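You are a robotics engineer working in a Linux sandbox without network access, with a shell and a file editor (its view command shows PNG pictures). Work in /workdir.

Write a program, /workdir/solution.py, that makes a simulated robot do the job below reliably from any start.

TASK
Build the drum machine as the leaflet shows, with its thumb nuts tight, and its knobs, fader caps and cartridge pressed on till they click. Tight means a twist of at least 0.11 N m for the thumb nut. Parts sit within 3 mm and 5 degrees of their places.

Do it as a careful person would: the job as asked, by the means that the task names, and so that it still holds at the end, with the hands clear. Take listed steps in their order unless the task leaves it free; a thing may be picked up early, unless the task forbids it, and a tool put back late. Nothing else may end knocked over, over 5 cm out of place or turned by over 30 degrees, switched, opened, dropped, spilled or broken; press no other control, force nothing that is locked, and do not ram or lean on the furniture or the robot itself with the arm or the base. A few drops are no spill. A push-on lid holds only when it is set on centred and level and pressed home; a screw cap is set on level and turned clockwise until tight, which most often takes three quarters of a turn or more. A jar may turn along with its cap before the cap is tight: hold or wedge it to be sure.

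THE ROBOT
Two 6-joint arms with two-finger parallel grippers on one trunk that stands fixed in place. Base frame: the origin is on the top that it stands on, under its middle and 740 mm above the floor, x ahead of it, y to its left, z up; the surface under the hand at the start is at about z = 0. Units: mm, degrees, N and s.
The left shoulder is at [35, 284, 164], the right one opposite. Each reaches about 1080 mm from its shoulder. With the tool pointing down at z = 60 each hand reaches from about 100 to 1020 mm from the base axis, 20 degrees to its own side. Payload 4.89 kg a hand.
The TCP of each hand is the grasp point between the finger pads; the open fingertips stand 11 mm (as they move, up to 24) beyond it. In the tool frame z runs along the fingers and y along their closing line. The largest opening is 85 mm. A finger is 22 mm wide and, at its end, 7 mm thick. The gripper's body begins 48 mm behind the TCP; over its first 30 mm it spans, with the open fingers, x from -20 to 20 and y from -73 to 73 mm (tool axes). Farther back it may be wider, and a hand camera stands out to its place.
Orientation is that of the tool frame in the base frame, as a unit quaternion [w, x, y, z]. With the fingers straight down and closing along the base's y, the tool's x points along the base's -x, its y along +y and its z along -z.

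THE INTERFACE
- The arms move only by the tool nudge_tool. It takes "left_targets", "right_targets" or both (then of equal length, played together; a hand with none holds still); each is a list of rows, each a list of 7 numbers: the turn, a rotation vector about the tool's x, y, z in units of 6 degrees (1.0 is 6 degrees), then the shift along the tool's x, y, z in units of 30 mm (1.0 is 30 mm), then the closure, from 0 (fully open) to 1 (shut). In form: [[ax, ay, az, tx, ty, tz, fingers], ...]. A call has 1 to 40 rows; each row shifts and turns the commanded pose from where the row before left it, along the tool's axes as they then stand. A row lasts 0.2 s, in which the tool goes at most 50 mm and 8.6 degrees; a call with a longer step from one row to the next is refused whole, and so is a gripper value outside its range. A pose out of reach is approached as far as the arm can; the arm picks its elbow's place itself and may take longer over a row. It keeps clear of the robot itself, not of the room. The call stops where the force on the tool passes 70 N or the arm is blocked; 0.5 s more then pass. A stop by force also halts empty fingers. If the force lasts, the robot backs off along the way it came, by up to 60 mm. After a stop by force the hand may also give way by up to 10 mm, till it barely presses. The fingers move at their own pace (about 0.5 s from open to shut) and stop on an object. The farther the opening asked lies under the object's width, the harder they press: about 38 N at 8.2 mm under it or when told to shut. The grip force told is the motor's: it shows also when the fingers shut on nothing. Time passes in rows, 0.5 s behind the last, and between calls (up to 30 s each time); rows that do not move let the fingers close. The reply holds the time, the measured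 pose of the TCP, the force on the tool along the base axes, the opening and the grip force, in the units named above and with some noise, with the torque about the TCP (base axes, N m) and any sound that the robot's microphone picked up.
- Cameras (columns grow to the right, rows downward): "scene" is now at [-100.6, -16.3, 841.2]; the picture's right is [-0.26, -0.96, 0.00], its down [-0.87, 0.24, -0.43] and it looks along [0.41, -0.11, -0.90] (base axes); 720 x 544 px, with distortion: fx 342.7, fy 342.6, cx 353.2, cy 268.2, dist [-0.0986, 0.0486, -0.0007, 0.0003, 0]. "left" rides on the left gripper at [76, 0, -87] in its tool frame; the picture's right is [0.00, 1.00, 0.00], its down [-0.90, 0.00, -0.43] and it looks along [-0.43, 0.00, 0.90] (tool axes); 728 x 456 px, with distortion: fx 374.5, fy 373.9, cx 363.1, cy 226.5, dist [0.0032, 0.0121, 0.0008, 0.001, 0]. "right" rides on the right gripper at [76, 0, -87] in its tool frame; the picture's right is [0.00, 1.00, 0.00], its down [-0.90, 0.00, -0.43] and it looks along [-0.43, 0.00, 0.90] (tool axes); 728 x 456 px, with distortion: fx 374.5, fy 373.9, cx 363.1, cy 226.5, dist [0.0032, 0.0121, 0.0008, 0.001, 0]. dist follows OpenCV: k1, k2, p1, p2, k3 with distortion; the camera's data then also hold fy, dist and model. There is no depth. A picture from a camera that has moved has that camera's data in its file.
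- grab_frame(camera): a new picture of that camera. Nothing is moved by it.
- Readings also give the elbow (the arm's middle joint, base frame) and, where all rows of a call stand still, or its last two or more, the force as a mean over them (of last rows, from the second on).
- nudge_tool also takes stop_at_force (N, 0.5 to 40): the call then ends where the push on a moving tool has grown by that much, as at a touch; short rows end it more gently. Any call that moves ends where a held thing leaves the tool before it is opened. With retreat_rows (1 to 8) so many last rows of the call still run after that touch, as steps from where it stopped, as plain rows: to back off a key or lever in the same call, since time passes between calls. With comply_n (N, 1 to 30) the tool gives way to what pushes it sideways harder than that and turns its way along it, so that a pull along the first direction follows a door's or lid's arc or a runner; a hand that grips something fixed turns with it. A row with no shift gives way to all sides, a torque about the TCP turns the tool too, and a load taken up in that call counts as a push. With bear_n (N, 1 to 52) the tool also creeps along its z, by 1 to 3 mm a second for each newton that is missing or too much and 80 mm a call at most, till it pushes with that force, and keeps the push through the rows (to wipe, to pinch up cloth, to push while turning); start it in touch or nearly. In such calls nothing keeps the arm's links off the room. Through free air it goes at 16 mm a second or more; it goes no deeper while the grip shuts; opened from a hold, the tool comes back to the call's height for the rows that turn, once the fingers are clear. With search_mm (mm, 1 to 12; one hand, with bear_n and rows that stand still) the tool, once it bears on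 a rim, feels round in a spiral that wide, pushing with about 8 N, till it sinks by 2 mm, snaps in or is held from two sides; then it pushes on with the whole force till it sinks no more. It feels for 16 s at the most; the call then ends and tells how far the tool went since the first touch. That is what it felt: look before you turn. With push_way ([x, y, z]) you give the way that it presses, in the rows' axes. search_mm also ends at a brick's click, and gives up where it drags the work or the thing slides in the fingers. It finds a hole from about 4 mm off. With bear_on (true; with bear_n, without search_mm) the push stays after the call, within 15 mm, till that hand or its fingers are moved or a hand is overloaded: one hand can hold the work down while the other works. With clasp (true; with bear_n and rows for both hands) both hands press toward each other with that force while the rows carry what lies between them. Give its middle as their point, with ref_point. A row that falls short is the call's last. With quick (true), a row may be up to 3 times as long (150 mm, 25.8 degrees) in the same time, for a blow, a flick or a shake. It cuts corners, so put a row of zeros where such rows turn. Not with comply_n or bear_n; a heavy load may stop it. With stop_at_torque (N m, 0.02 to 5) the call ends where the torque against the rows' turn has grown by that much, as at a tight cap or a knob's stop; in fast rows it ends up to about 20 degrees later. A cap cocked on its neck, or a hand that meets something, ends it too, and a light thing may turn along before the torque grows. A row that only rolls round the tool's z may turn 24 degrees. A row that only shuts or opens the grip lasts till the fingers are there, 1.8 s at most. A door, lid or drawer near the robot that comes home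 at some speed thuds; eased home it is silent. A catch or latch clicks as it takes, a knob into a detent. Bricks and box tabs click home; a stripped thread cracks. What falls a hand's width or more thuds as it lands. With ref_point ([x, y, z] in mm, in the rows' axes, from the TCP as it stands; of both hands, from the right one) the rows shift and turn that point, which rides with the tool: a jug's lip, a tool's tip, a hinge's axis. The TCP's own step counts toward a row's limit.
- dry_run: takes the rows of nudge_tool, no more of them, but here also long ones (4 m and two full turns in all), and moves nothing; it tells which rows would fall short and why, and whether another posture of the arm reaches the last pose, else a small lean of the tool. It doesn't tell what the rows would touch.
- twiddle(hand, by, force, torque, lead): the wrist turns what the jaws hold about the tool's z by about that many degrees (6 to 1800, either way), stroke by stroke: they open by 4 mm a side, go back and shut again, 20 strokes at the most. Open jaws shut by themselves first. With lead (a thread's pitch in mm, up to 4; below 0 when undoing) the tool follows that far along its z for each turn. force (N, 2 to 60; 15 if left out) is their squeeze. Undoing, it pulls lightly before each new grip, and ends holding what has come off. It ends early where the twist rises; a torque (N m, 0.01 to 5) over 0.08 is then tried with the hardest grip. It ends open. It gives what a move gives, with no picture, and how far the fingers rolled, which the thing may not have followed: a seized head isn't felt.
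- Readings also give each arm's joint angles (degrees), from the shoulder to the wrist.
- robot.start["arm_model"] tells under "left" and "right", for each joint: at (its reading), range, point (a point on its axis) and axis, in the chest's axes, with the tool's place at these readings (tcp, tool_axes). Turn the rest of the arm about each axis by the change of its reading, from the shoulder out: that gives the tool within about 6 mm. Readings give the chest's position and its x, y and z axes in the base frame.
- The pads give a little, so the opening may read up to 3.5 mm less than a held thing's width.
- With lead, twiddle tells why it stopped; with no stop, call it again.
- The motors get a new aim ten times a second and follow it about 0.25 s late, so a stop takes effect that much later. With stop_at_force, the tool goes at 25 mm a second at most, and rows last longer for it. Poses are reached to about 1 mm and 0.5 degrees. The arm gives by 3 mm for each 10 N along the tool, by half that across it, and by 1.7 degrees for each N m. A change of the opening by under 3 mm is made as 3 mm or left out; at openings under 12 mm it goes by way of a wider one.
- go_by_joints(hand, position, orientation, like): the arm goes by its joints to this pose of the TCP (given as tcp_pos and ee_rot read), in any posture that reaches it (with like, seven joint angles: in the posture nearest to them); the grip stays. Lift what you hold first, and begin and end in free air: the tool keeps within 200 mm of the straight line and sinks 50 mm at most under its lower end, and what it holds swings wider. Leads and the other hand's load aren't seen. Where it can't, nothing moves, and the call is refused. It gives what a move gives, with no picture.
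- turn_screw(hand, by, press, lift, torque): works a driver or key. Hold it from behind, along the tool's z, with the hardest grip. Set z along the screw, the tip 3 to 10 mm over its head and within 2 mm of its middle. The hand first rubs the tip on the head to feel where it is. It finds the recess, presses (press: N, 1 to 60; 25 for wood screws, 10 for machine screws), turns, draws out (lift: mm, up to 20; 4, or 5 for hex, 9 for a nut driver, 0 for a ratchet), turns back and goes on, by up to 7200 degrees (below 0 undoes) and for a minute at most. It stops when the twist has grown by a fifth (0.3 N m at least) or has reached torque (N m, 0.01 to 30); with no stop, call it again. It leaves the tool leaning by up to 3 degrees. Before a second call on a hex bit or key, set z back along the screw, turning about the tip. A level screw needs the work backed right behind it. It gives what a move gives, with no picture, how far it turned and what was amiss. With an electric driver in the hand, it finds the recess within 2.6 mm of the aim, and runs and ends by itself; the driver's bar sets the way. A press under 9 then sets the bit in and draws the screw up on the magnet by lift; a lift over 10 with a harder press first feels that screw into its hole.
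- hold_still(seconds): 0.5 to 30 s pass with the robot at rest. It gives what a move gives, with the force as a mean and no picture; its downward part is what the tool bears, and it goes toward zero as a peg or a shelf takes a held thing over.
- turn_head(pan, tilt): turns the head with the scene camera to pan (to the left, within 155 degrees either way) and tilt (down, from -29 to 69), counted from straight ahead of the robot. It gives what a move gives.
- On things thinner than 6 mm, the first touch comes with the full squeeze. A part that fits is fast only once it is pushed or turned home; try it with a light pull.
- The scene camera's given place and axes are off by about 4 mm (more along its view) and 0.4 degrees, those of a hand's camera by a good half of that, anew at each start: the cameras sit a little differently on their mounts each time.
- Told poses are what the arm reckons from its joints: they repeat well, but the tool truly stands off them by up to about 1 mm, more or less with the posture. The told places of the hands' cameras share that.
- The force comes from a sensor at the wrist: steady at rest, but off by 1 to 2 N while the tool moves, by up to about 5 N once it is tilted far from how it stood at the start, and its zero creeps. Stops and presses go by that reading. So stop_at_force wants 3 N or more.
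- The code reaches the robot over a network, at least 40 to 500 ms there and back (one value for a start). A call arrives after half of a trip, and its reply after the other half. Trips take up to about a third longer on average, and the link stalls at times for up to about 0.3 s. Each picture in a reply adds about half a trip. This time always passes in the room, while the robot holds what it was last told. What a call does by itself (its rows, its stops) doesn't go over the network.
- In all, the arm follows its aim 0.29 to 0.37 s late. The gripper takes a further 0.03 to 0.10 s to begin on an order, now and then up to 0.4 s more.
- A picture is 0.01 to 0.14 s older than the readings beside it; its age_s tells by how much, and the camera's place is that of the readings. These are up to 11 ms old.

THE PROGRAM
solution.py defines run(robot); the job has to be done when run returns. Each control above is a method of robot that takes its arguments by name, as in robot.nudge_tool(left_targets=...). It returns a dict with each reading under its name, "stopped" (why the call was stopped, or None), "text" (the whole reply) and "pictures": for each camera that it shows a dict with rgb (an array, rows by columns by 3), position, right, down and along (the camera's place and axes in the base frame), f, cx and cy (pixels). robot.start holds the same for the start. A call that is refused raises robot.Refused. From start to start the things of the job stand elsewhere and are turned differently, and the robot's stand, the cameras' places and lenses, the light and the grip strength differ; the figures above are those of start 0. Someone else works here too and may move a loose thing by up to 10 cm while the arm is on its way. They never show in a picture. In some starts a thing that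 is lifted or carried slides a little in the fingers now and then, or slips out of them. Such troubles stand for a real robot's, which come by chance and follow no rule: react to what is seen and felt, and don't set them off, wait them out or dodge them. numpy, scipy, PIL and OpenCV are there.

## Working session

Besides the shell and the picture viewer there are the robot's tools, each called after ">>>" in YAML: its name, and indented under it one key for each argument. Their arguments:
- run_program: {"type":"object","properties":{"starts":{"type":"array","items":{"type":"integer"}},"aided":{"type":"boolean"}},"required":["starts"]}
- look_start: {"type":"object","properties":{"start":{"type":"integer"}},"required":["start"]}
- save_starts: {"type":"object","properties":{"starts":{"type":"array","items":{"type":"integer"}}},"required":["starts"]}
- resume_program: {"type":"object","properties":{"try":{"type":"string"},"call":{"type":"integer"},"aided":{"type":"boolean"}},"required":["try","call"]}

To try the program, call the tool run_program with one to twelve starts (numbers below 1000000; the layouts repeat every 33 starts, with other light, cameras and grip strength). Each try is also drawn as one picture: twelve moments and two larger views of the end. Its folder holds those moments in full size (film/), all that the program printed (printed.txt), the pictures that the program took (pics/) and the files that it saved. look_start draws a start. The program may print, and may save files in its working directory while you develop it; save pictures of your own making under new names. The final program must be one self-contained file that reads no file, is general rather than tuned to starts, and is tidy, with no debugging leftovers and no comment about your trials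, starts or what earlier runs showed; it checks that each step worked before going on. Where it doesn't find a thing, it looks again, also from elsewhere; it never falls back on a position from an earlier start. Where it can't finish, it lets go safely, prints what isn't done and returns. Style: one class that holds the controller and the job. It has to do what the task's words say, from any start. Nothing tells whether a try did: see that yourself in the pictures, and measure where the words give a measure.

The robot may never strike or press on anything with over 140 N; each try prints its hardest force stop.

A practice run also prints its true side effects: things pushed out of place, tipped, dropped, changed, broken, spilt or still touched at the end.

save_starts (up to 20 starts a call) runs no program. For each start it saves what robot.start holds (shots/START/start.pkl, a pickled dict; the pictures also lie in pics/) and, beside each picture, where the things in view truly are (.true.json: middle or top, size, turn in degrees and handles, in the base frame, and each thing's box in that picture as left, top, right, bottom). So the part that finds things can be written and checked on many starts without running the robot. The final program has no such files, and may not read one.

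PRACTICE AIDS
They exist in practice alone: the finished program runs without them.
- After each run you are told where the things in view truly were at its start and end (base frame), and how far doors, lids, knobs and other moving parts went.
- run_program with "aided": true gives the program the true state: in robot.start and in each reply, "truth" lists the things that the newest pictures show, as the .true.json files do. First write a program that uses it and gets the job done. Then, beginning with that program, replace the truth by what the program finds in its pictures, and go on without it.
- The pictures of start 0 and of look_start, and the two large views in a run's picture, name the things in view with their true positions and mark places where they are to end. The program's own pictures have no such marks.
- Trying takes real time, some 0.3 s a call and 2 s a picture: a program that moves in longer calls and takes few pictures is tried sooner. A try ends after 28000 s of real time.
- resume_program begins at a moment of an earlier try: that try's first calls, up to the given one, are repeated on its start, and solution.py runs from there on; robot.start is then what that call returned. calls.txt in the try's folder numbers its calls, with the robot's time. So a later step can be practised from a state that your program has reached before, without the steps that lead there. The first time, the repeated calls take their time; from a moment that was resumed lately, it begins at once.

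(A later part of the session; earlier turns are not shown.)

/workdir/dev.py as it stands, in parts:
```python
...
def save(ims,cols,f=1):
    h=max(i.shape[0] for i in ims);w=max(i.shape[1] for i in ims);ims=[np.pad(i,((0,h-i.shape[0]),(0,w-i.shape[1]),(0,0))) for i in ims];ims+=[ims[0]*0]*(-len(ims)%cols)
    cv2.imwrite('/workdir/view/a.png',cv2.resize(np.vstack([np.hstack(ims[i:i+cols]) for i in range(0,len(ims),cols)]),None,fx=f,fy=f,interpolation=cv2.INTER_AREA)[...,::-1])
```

```bash
cd /workdir; mkdir -p /tmp/sheets; cat > /tmp/sheets/mk.py <<'EOF'
import sys,glob,os
from PIL import Image,ImageDraw
def sheet(s,lo,hi,name,cols=4,w=480):
    fs=sorted(glob.glob(f'/workdir/runs/055_start{s}/pics/*.png'))
    fs=[f for f in fs if lo<=int(os.path.basename(f)[:3])<=hi]
    h=int(w*456/728)
    rows=(len(fs)+cols-1)//cols
    im=Image.new('RGB',(cols*w,rows*h))
    for i,f in enumerate(fs):
        p=Image.open(f).convert('RGB').resize((w,h))
        d=ImageDraw.Draw(p); d.rectangle([0,0,130,14],fill='black'); d.text((2,1),f'{s} '+os.path.basename(f),fill='yellow')
        im.paste(p,((i%cols)*w,(i//cols)*h))
    im.save(f'/tmp/sheets/{name}.png'); print(name,len(fs))
sheet(184,170,275,'a184')
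sheet(185,49,125,'a185')
sheet(189,375,450,'a189')
sheet(190,335,395,'a190')
sheet(195,262,365,'a195')
sheet(195,440,490,'b195')
sheet(195,590,680,'c195')
EOF
python3 /tmp/sheets/mk.py
```

```text
a184 17
a185 8
a189 13
a190 11
a195 22
b195 8
c195 7
```

View /tmp/sheets/a184.png

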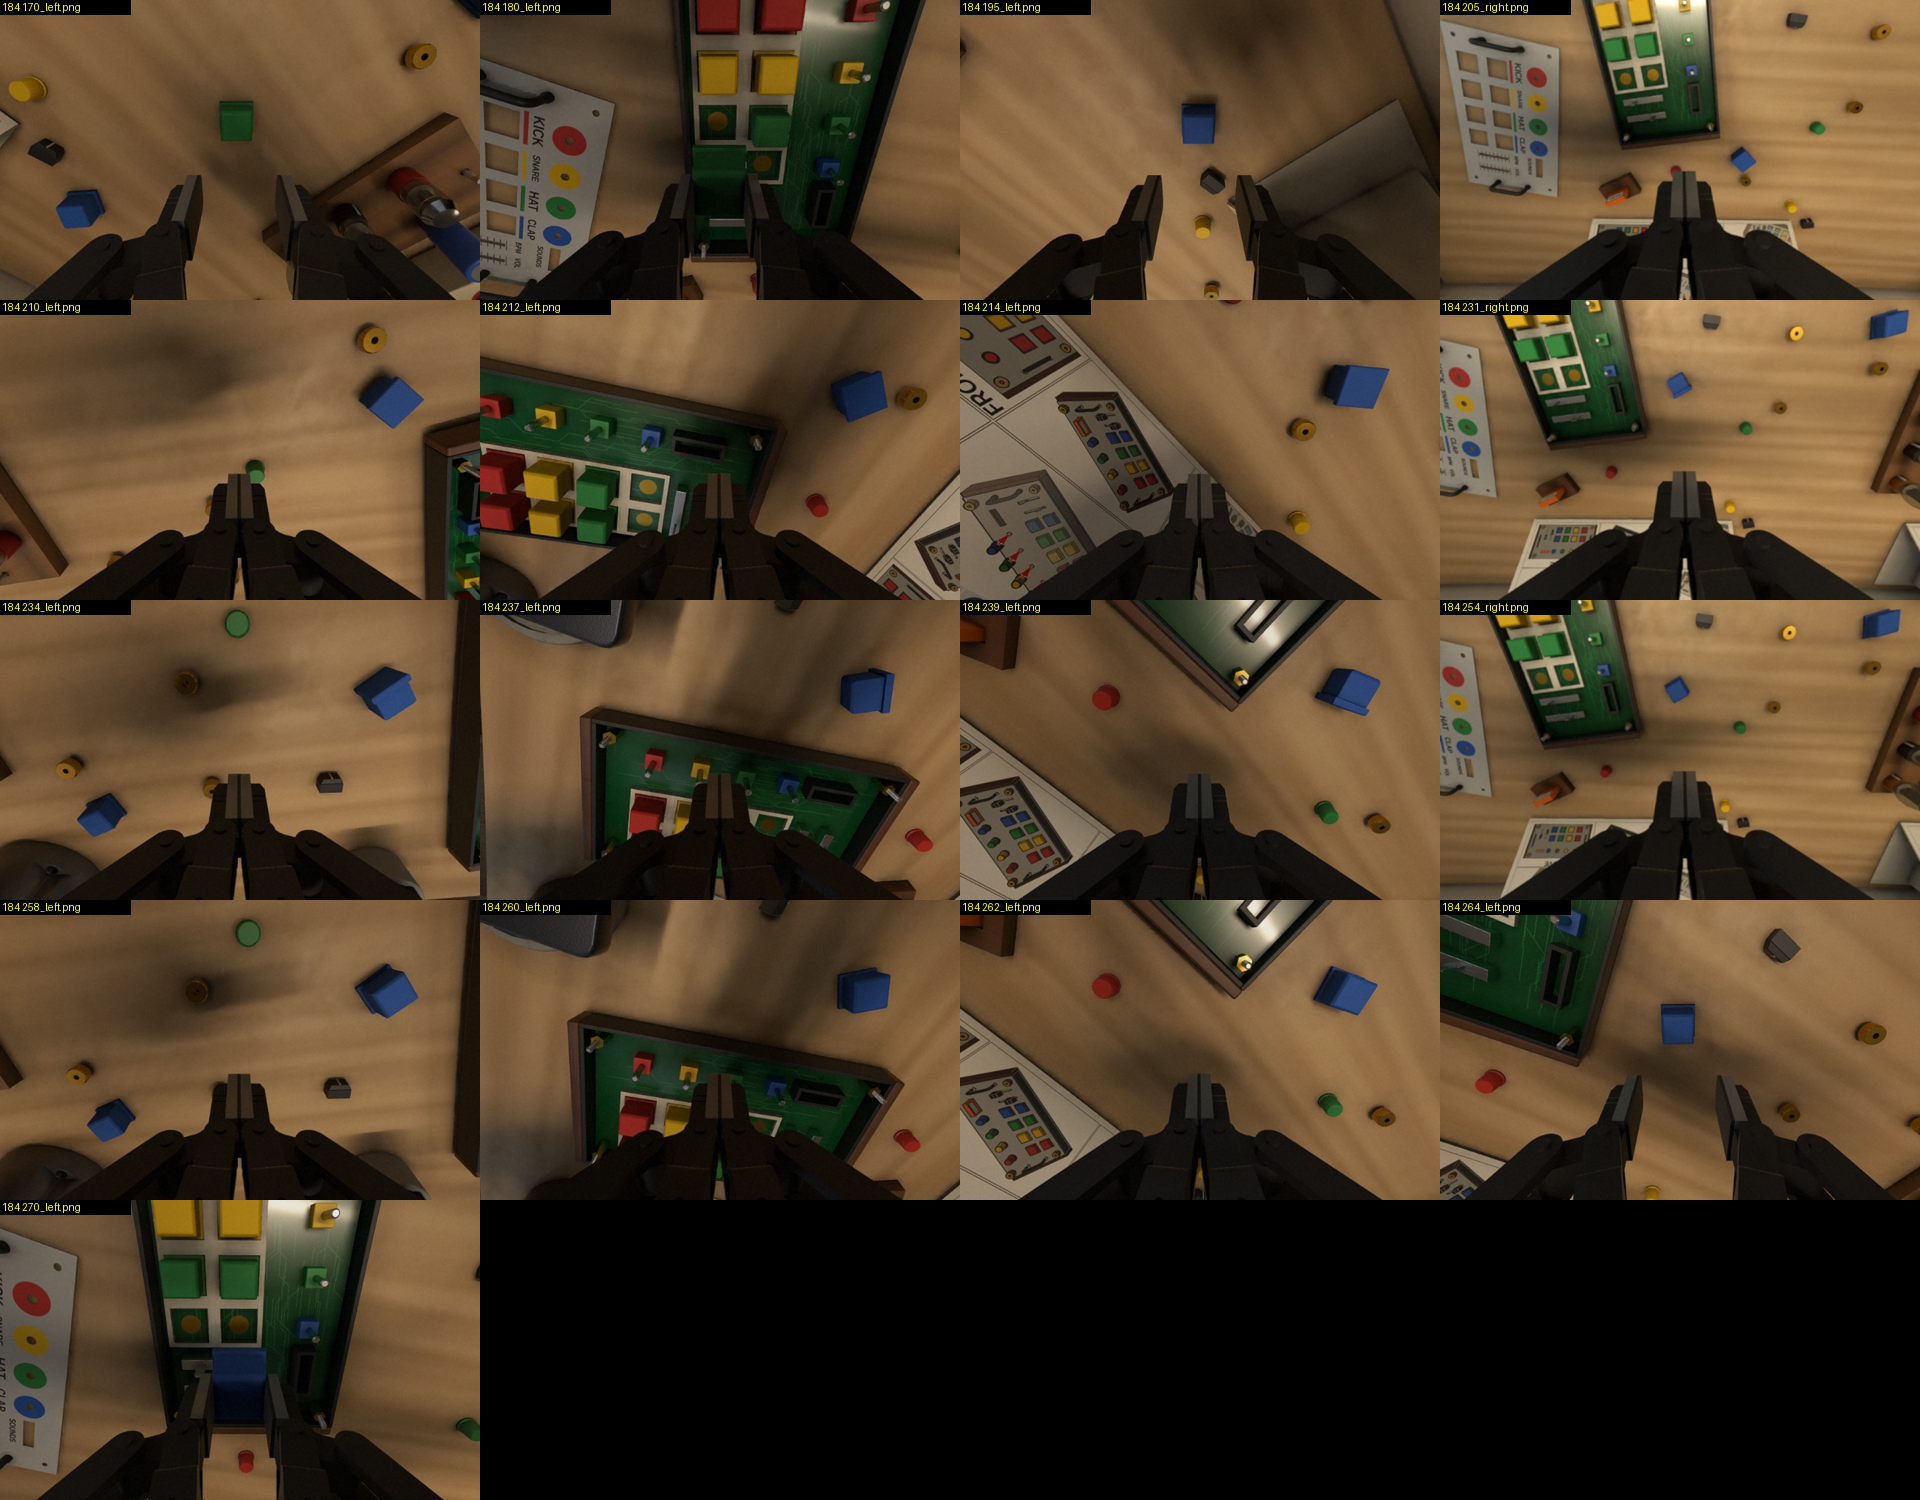

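View /tmp/sheets/a185.png

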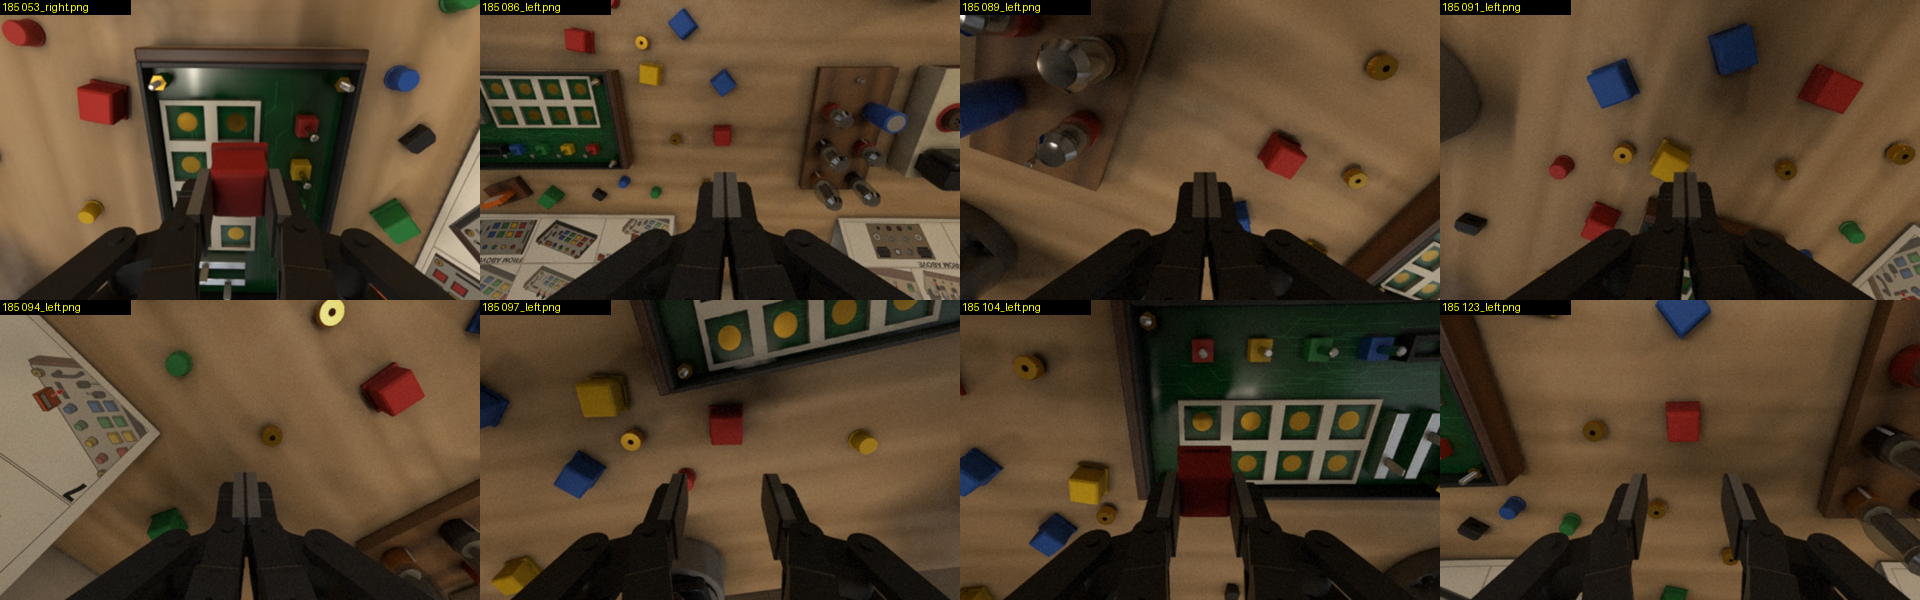

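View /tmp/sheets/a189.png

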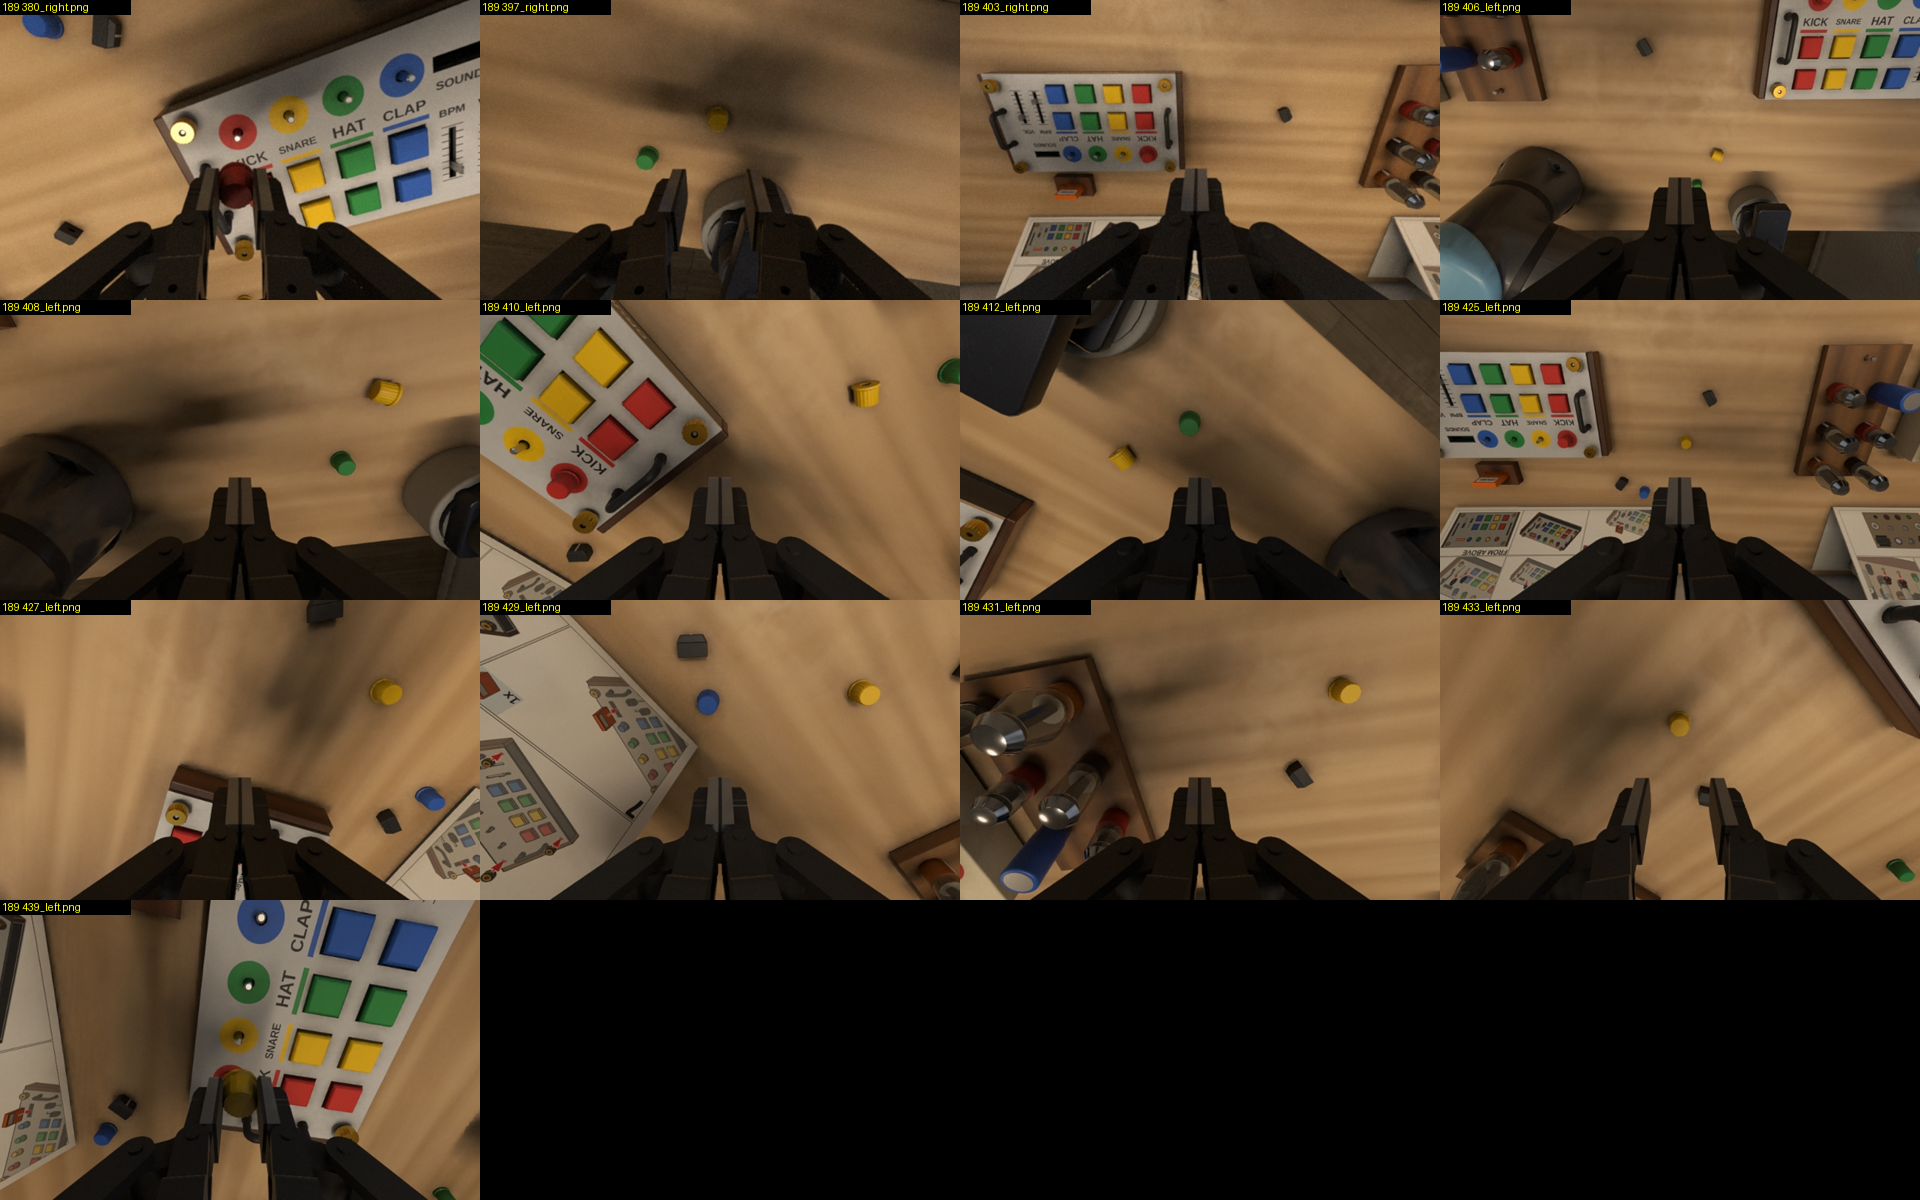

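View /tmp/sheets/a190.png

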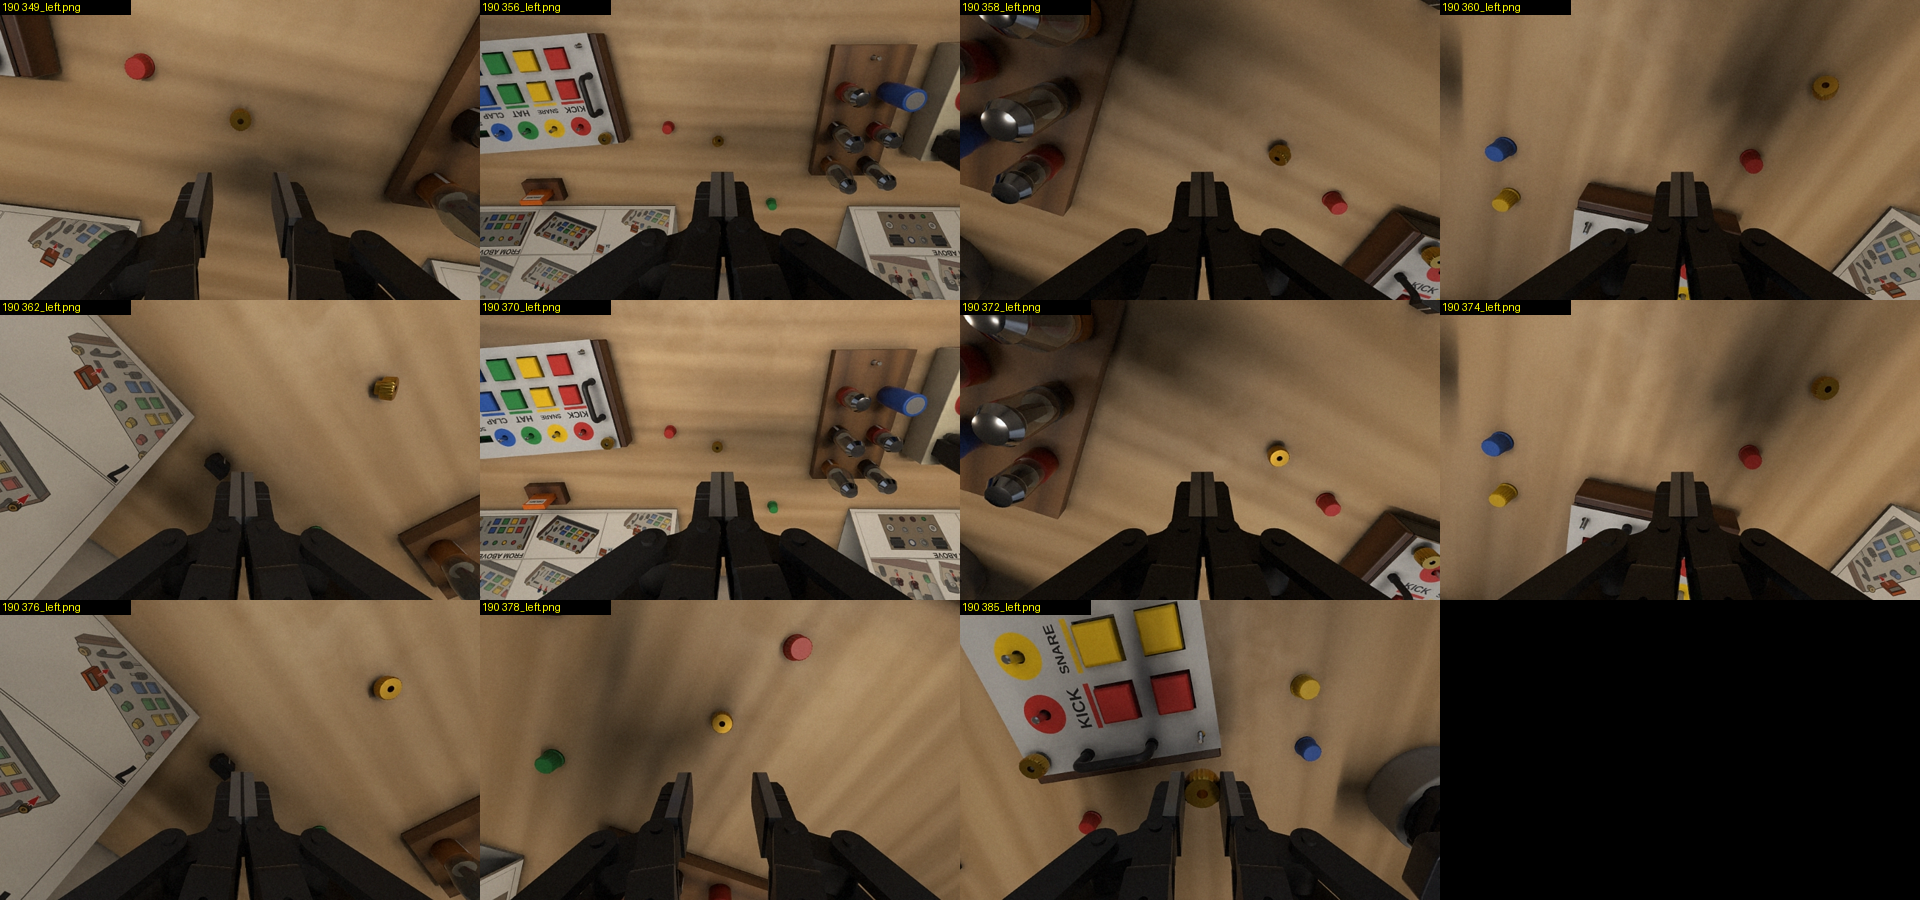

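View /tmp/sheets/a195.png

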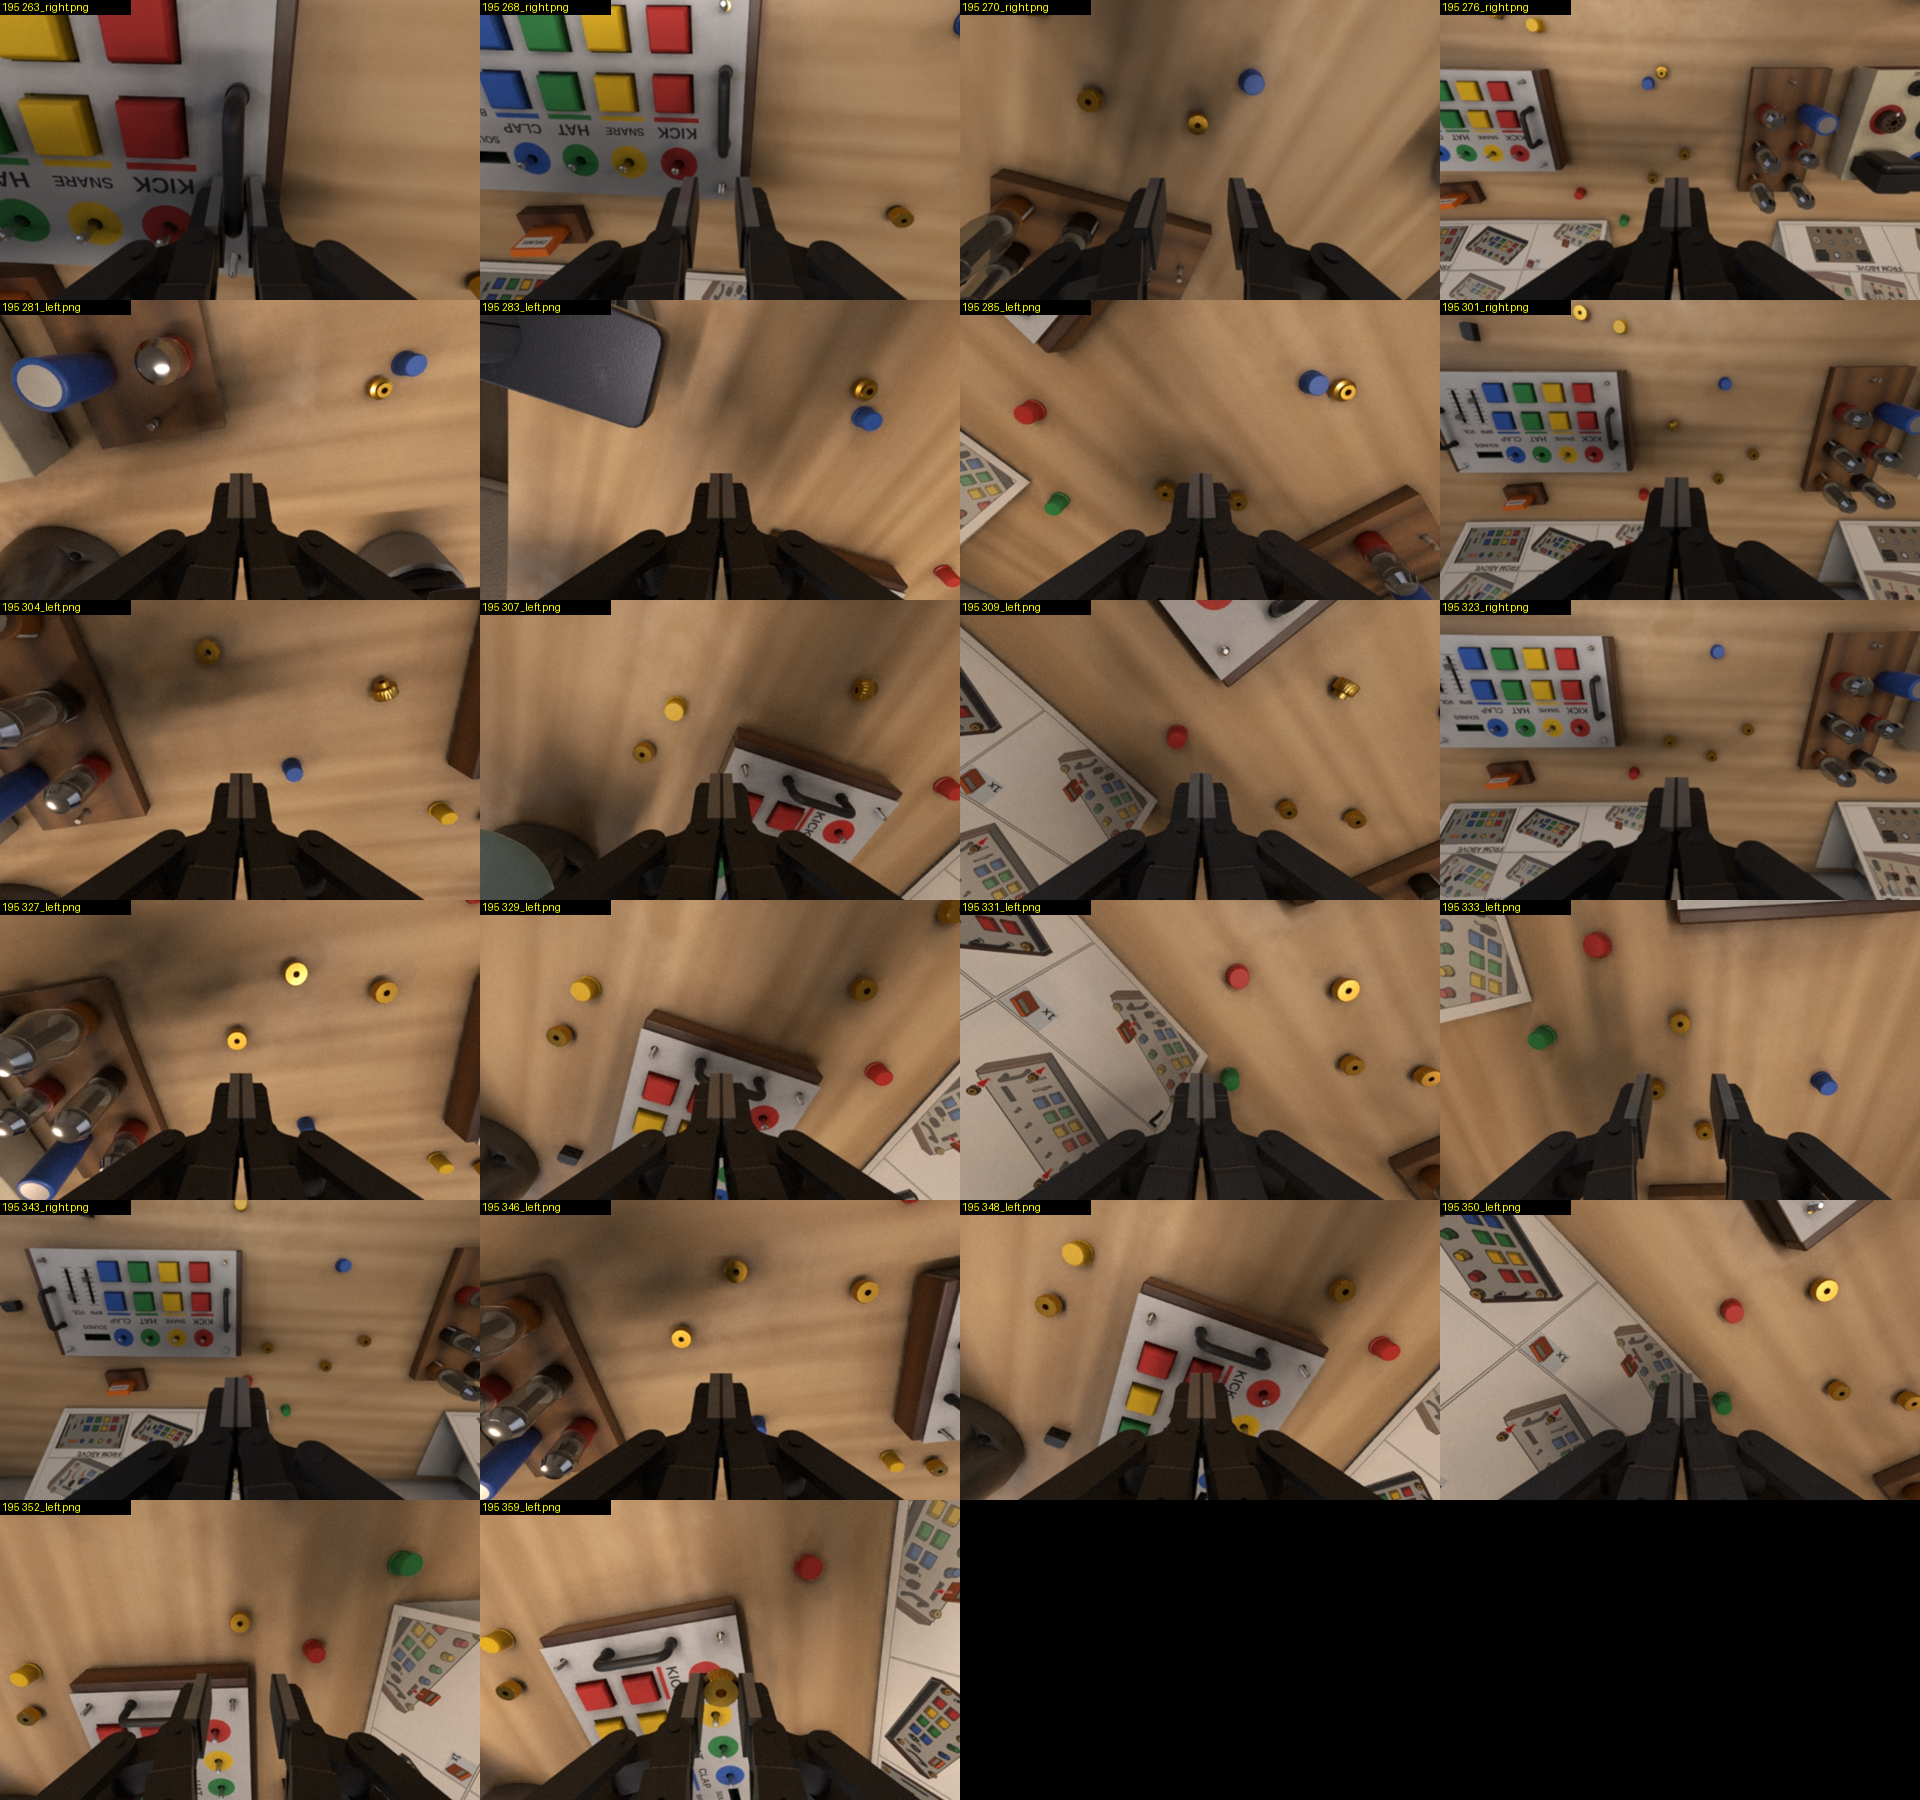

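```bash
cd /workdir; cat >> /tmp/sheets/mk.py <<'EOF'
def multi(parts,name,cols=5,w=384):
    fs=[]
    for s,lo,hi in parts:
        for f in sorted(glob.glob(f'/workdir/runs/055_start{s}/pics/*.png')):
            if lo<=int(os.path.basename(f)[:3])<=hi: fs.append((s,f))
    h=int(w*456/728)
    rows=(len(fs)+cols-1)//cols
    im=Image.new('RGB',(cols*w,rows*h))
    for i,(s,f) in enumerate(fs):
        p=Image.open(f).convert('RGB').resize((w,h))
        d=ImageDraw.Draw(p); d.rectangle([0,0,130,14],fill='black'); d.text((2,1),f'{s} '+os.path.basename(f),fill='yellow')
        im.paste(p,((i%cols)*w,(i//cols)*h))
    im.save(f'/tmp/sheets/{name}.png'); print(name,len(fs))
multi([(195,455,490),(195,598,625),(187,50,75),(193,340,378),(186,510,532),(191,140,158)],'rest')
EOF
python3 /tmp/sheets/mk.py | tail -1; sed -n 45,85p runs/055_start185/calls.txt
```

```text
rest 25
45 103.4 s nudge_tool
46 105.0 s nudge_tool
47 106.2 s nudge_tool
48 108.3 s nudge_tool
49 109.8 s nudge_tool
50 111.0 s nudge_tool
51 112.7 s nudge_tool
52 114.1 s nudge_tool
53 116.2 s nudge_tool
54 117.5 s nudge_tool
55 118.9 s nudge_tool
56 123.4 s nudge_tool
57 124.6 s nudge_tool
58 125.9 s nudge_tool
59 127.1 s nudge_tool
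60 128.5 s nudge_tool
61 130.8 s nudge_tool
62 132.6 s nudge_tool
63 135.1 s nudge_tool
64 139.8 s nudge_tool
65 142.4 s nudge_tool
66 142.6 s grab_frame
67 149.1 s nudge_tool
68 149.3 s grab_frame
69 152.8 s nudge_tool
70 153.0 s grab_frame
71 157.8 s nudge_tool
72 158.0 s grab_frame
73 166.7 s nudge_tool
74 166.9 s grab_frame
75 168.4 s nudge_tool
76 172.4 s nudge_tool
77 173.9 s nudge_tool
78 175.9 s nudge_tool
79 178.7 s nudge_tool
80 178.9 s grab_frame
81 180.3 s nudge_tool
82 184.2 s nudge_tool
83 185.4 s nudge_tool
84 186.7 s nudge_tool
85 187.9 s nudge_tool
```

View /tmp/sheets/rest.png

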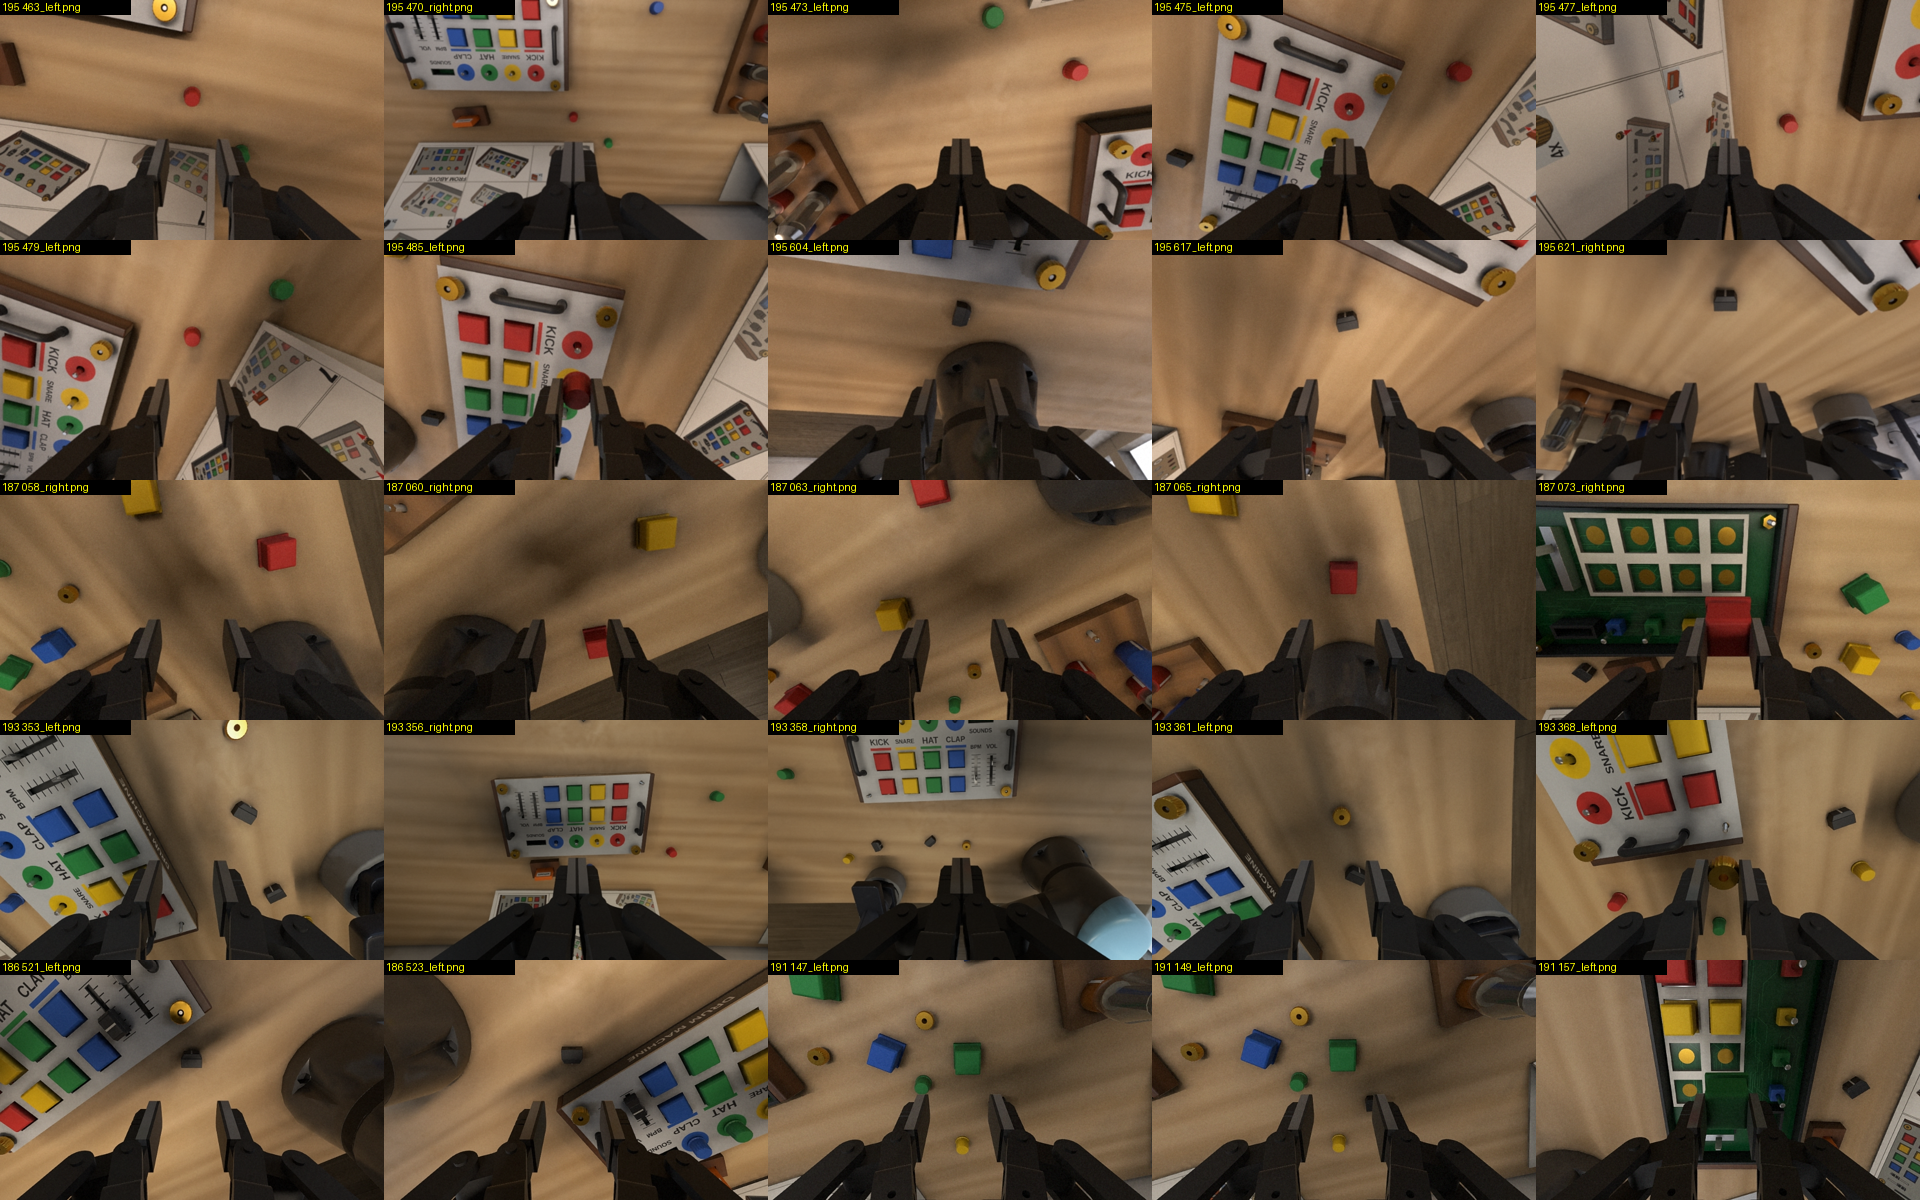

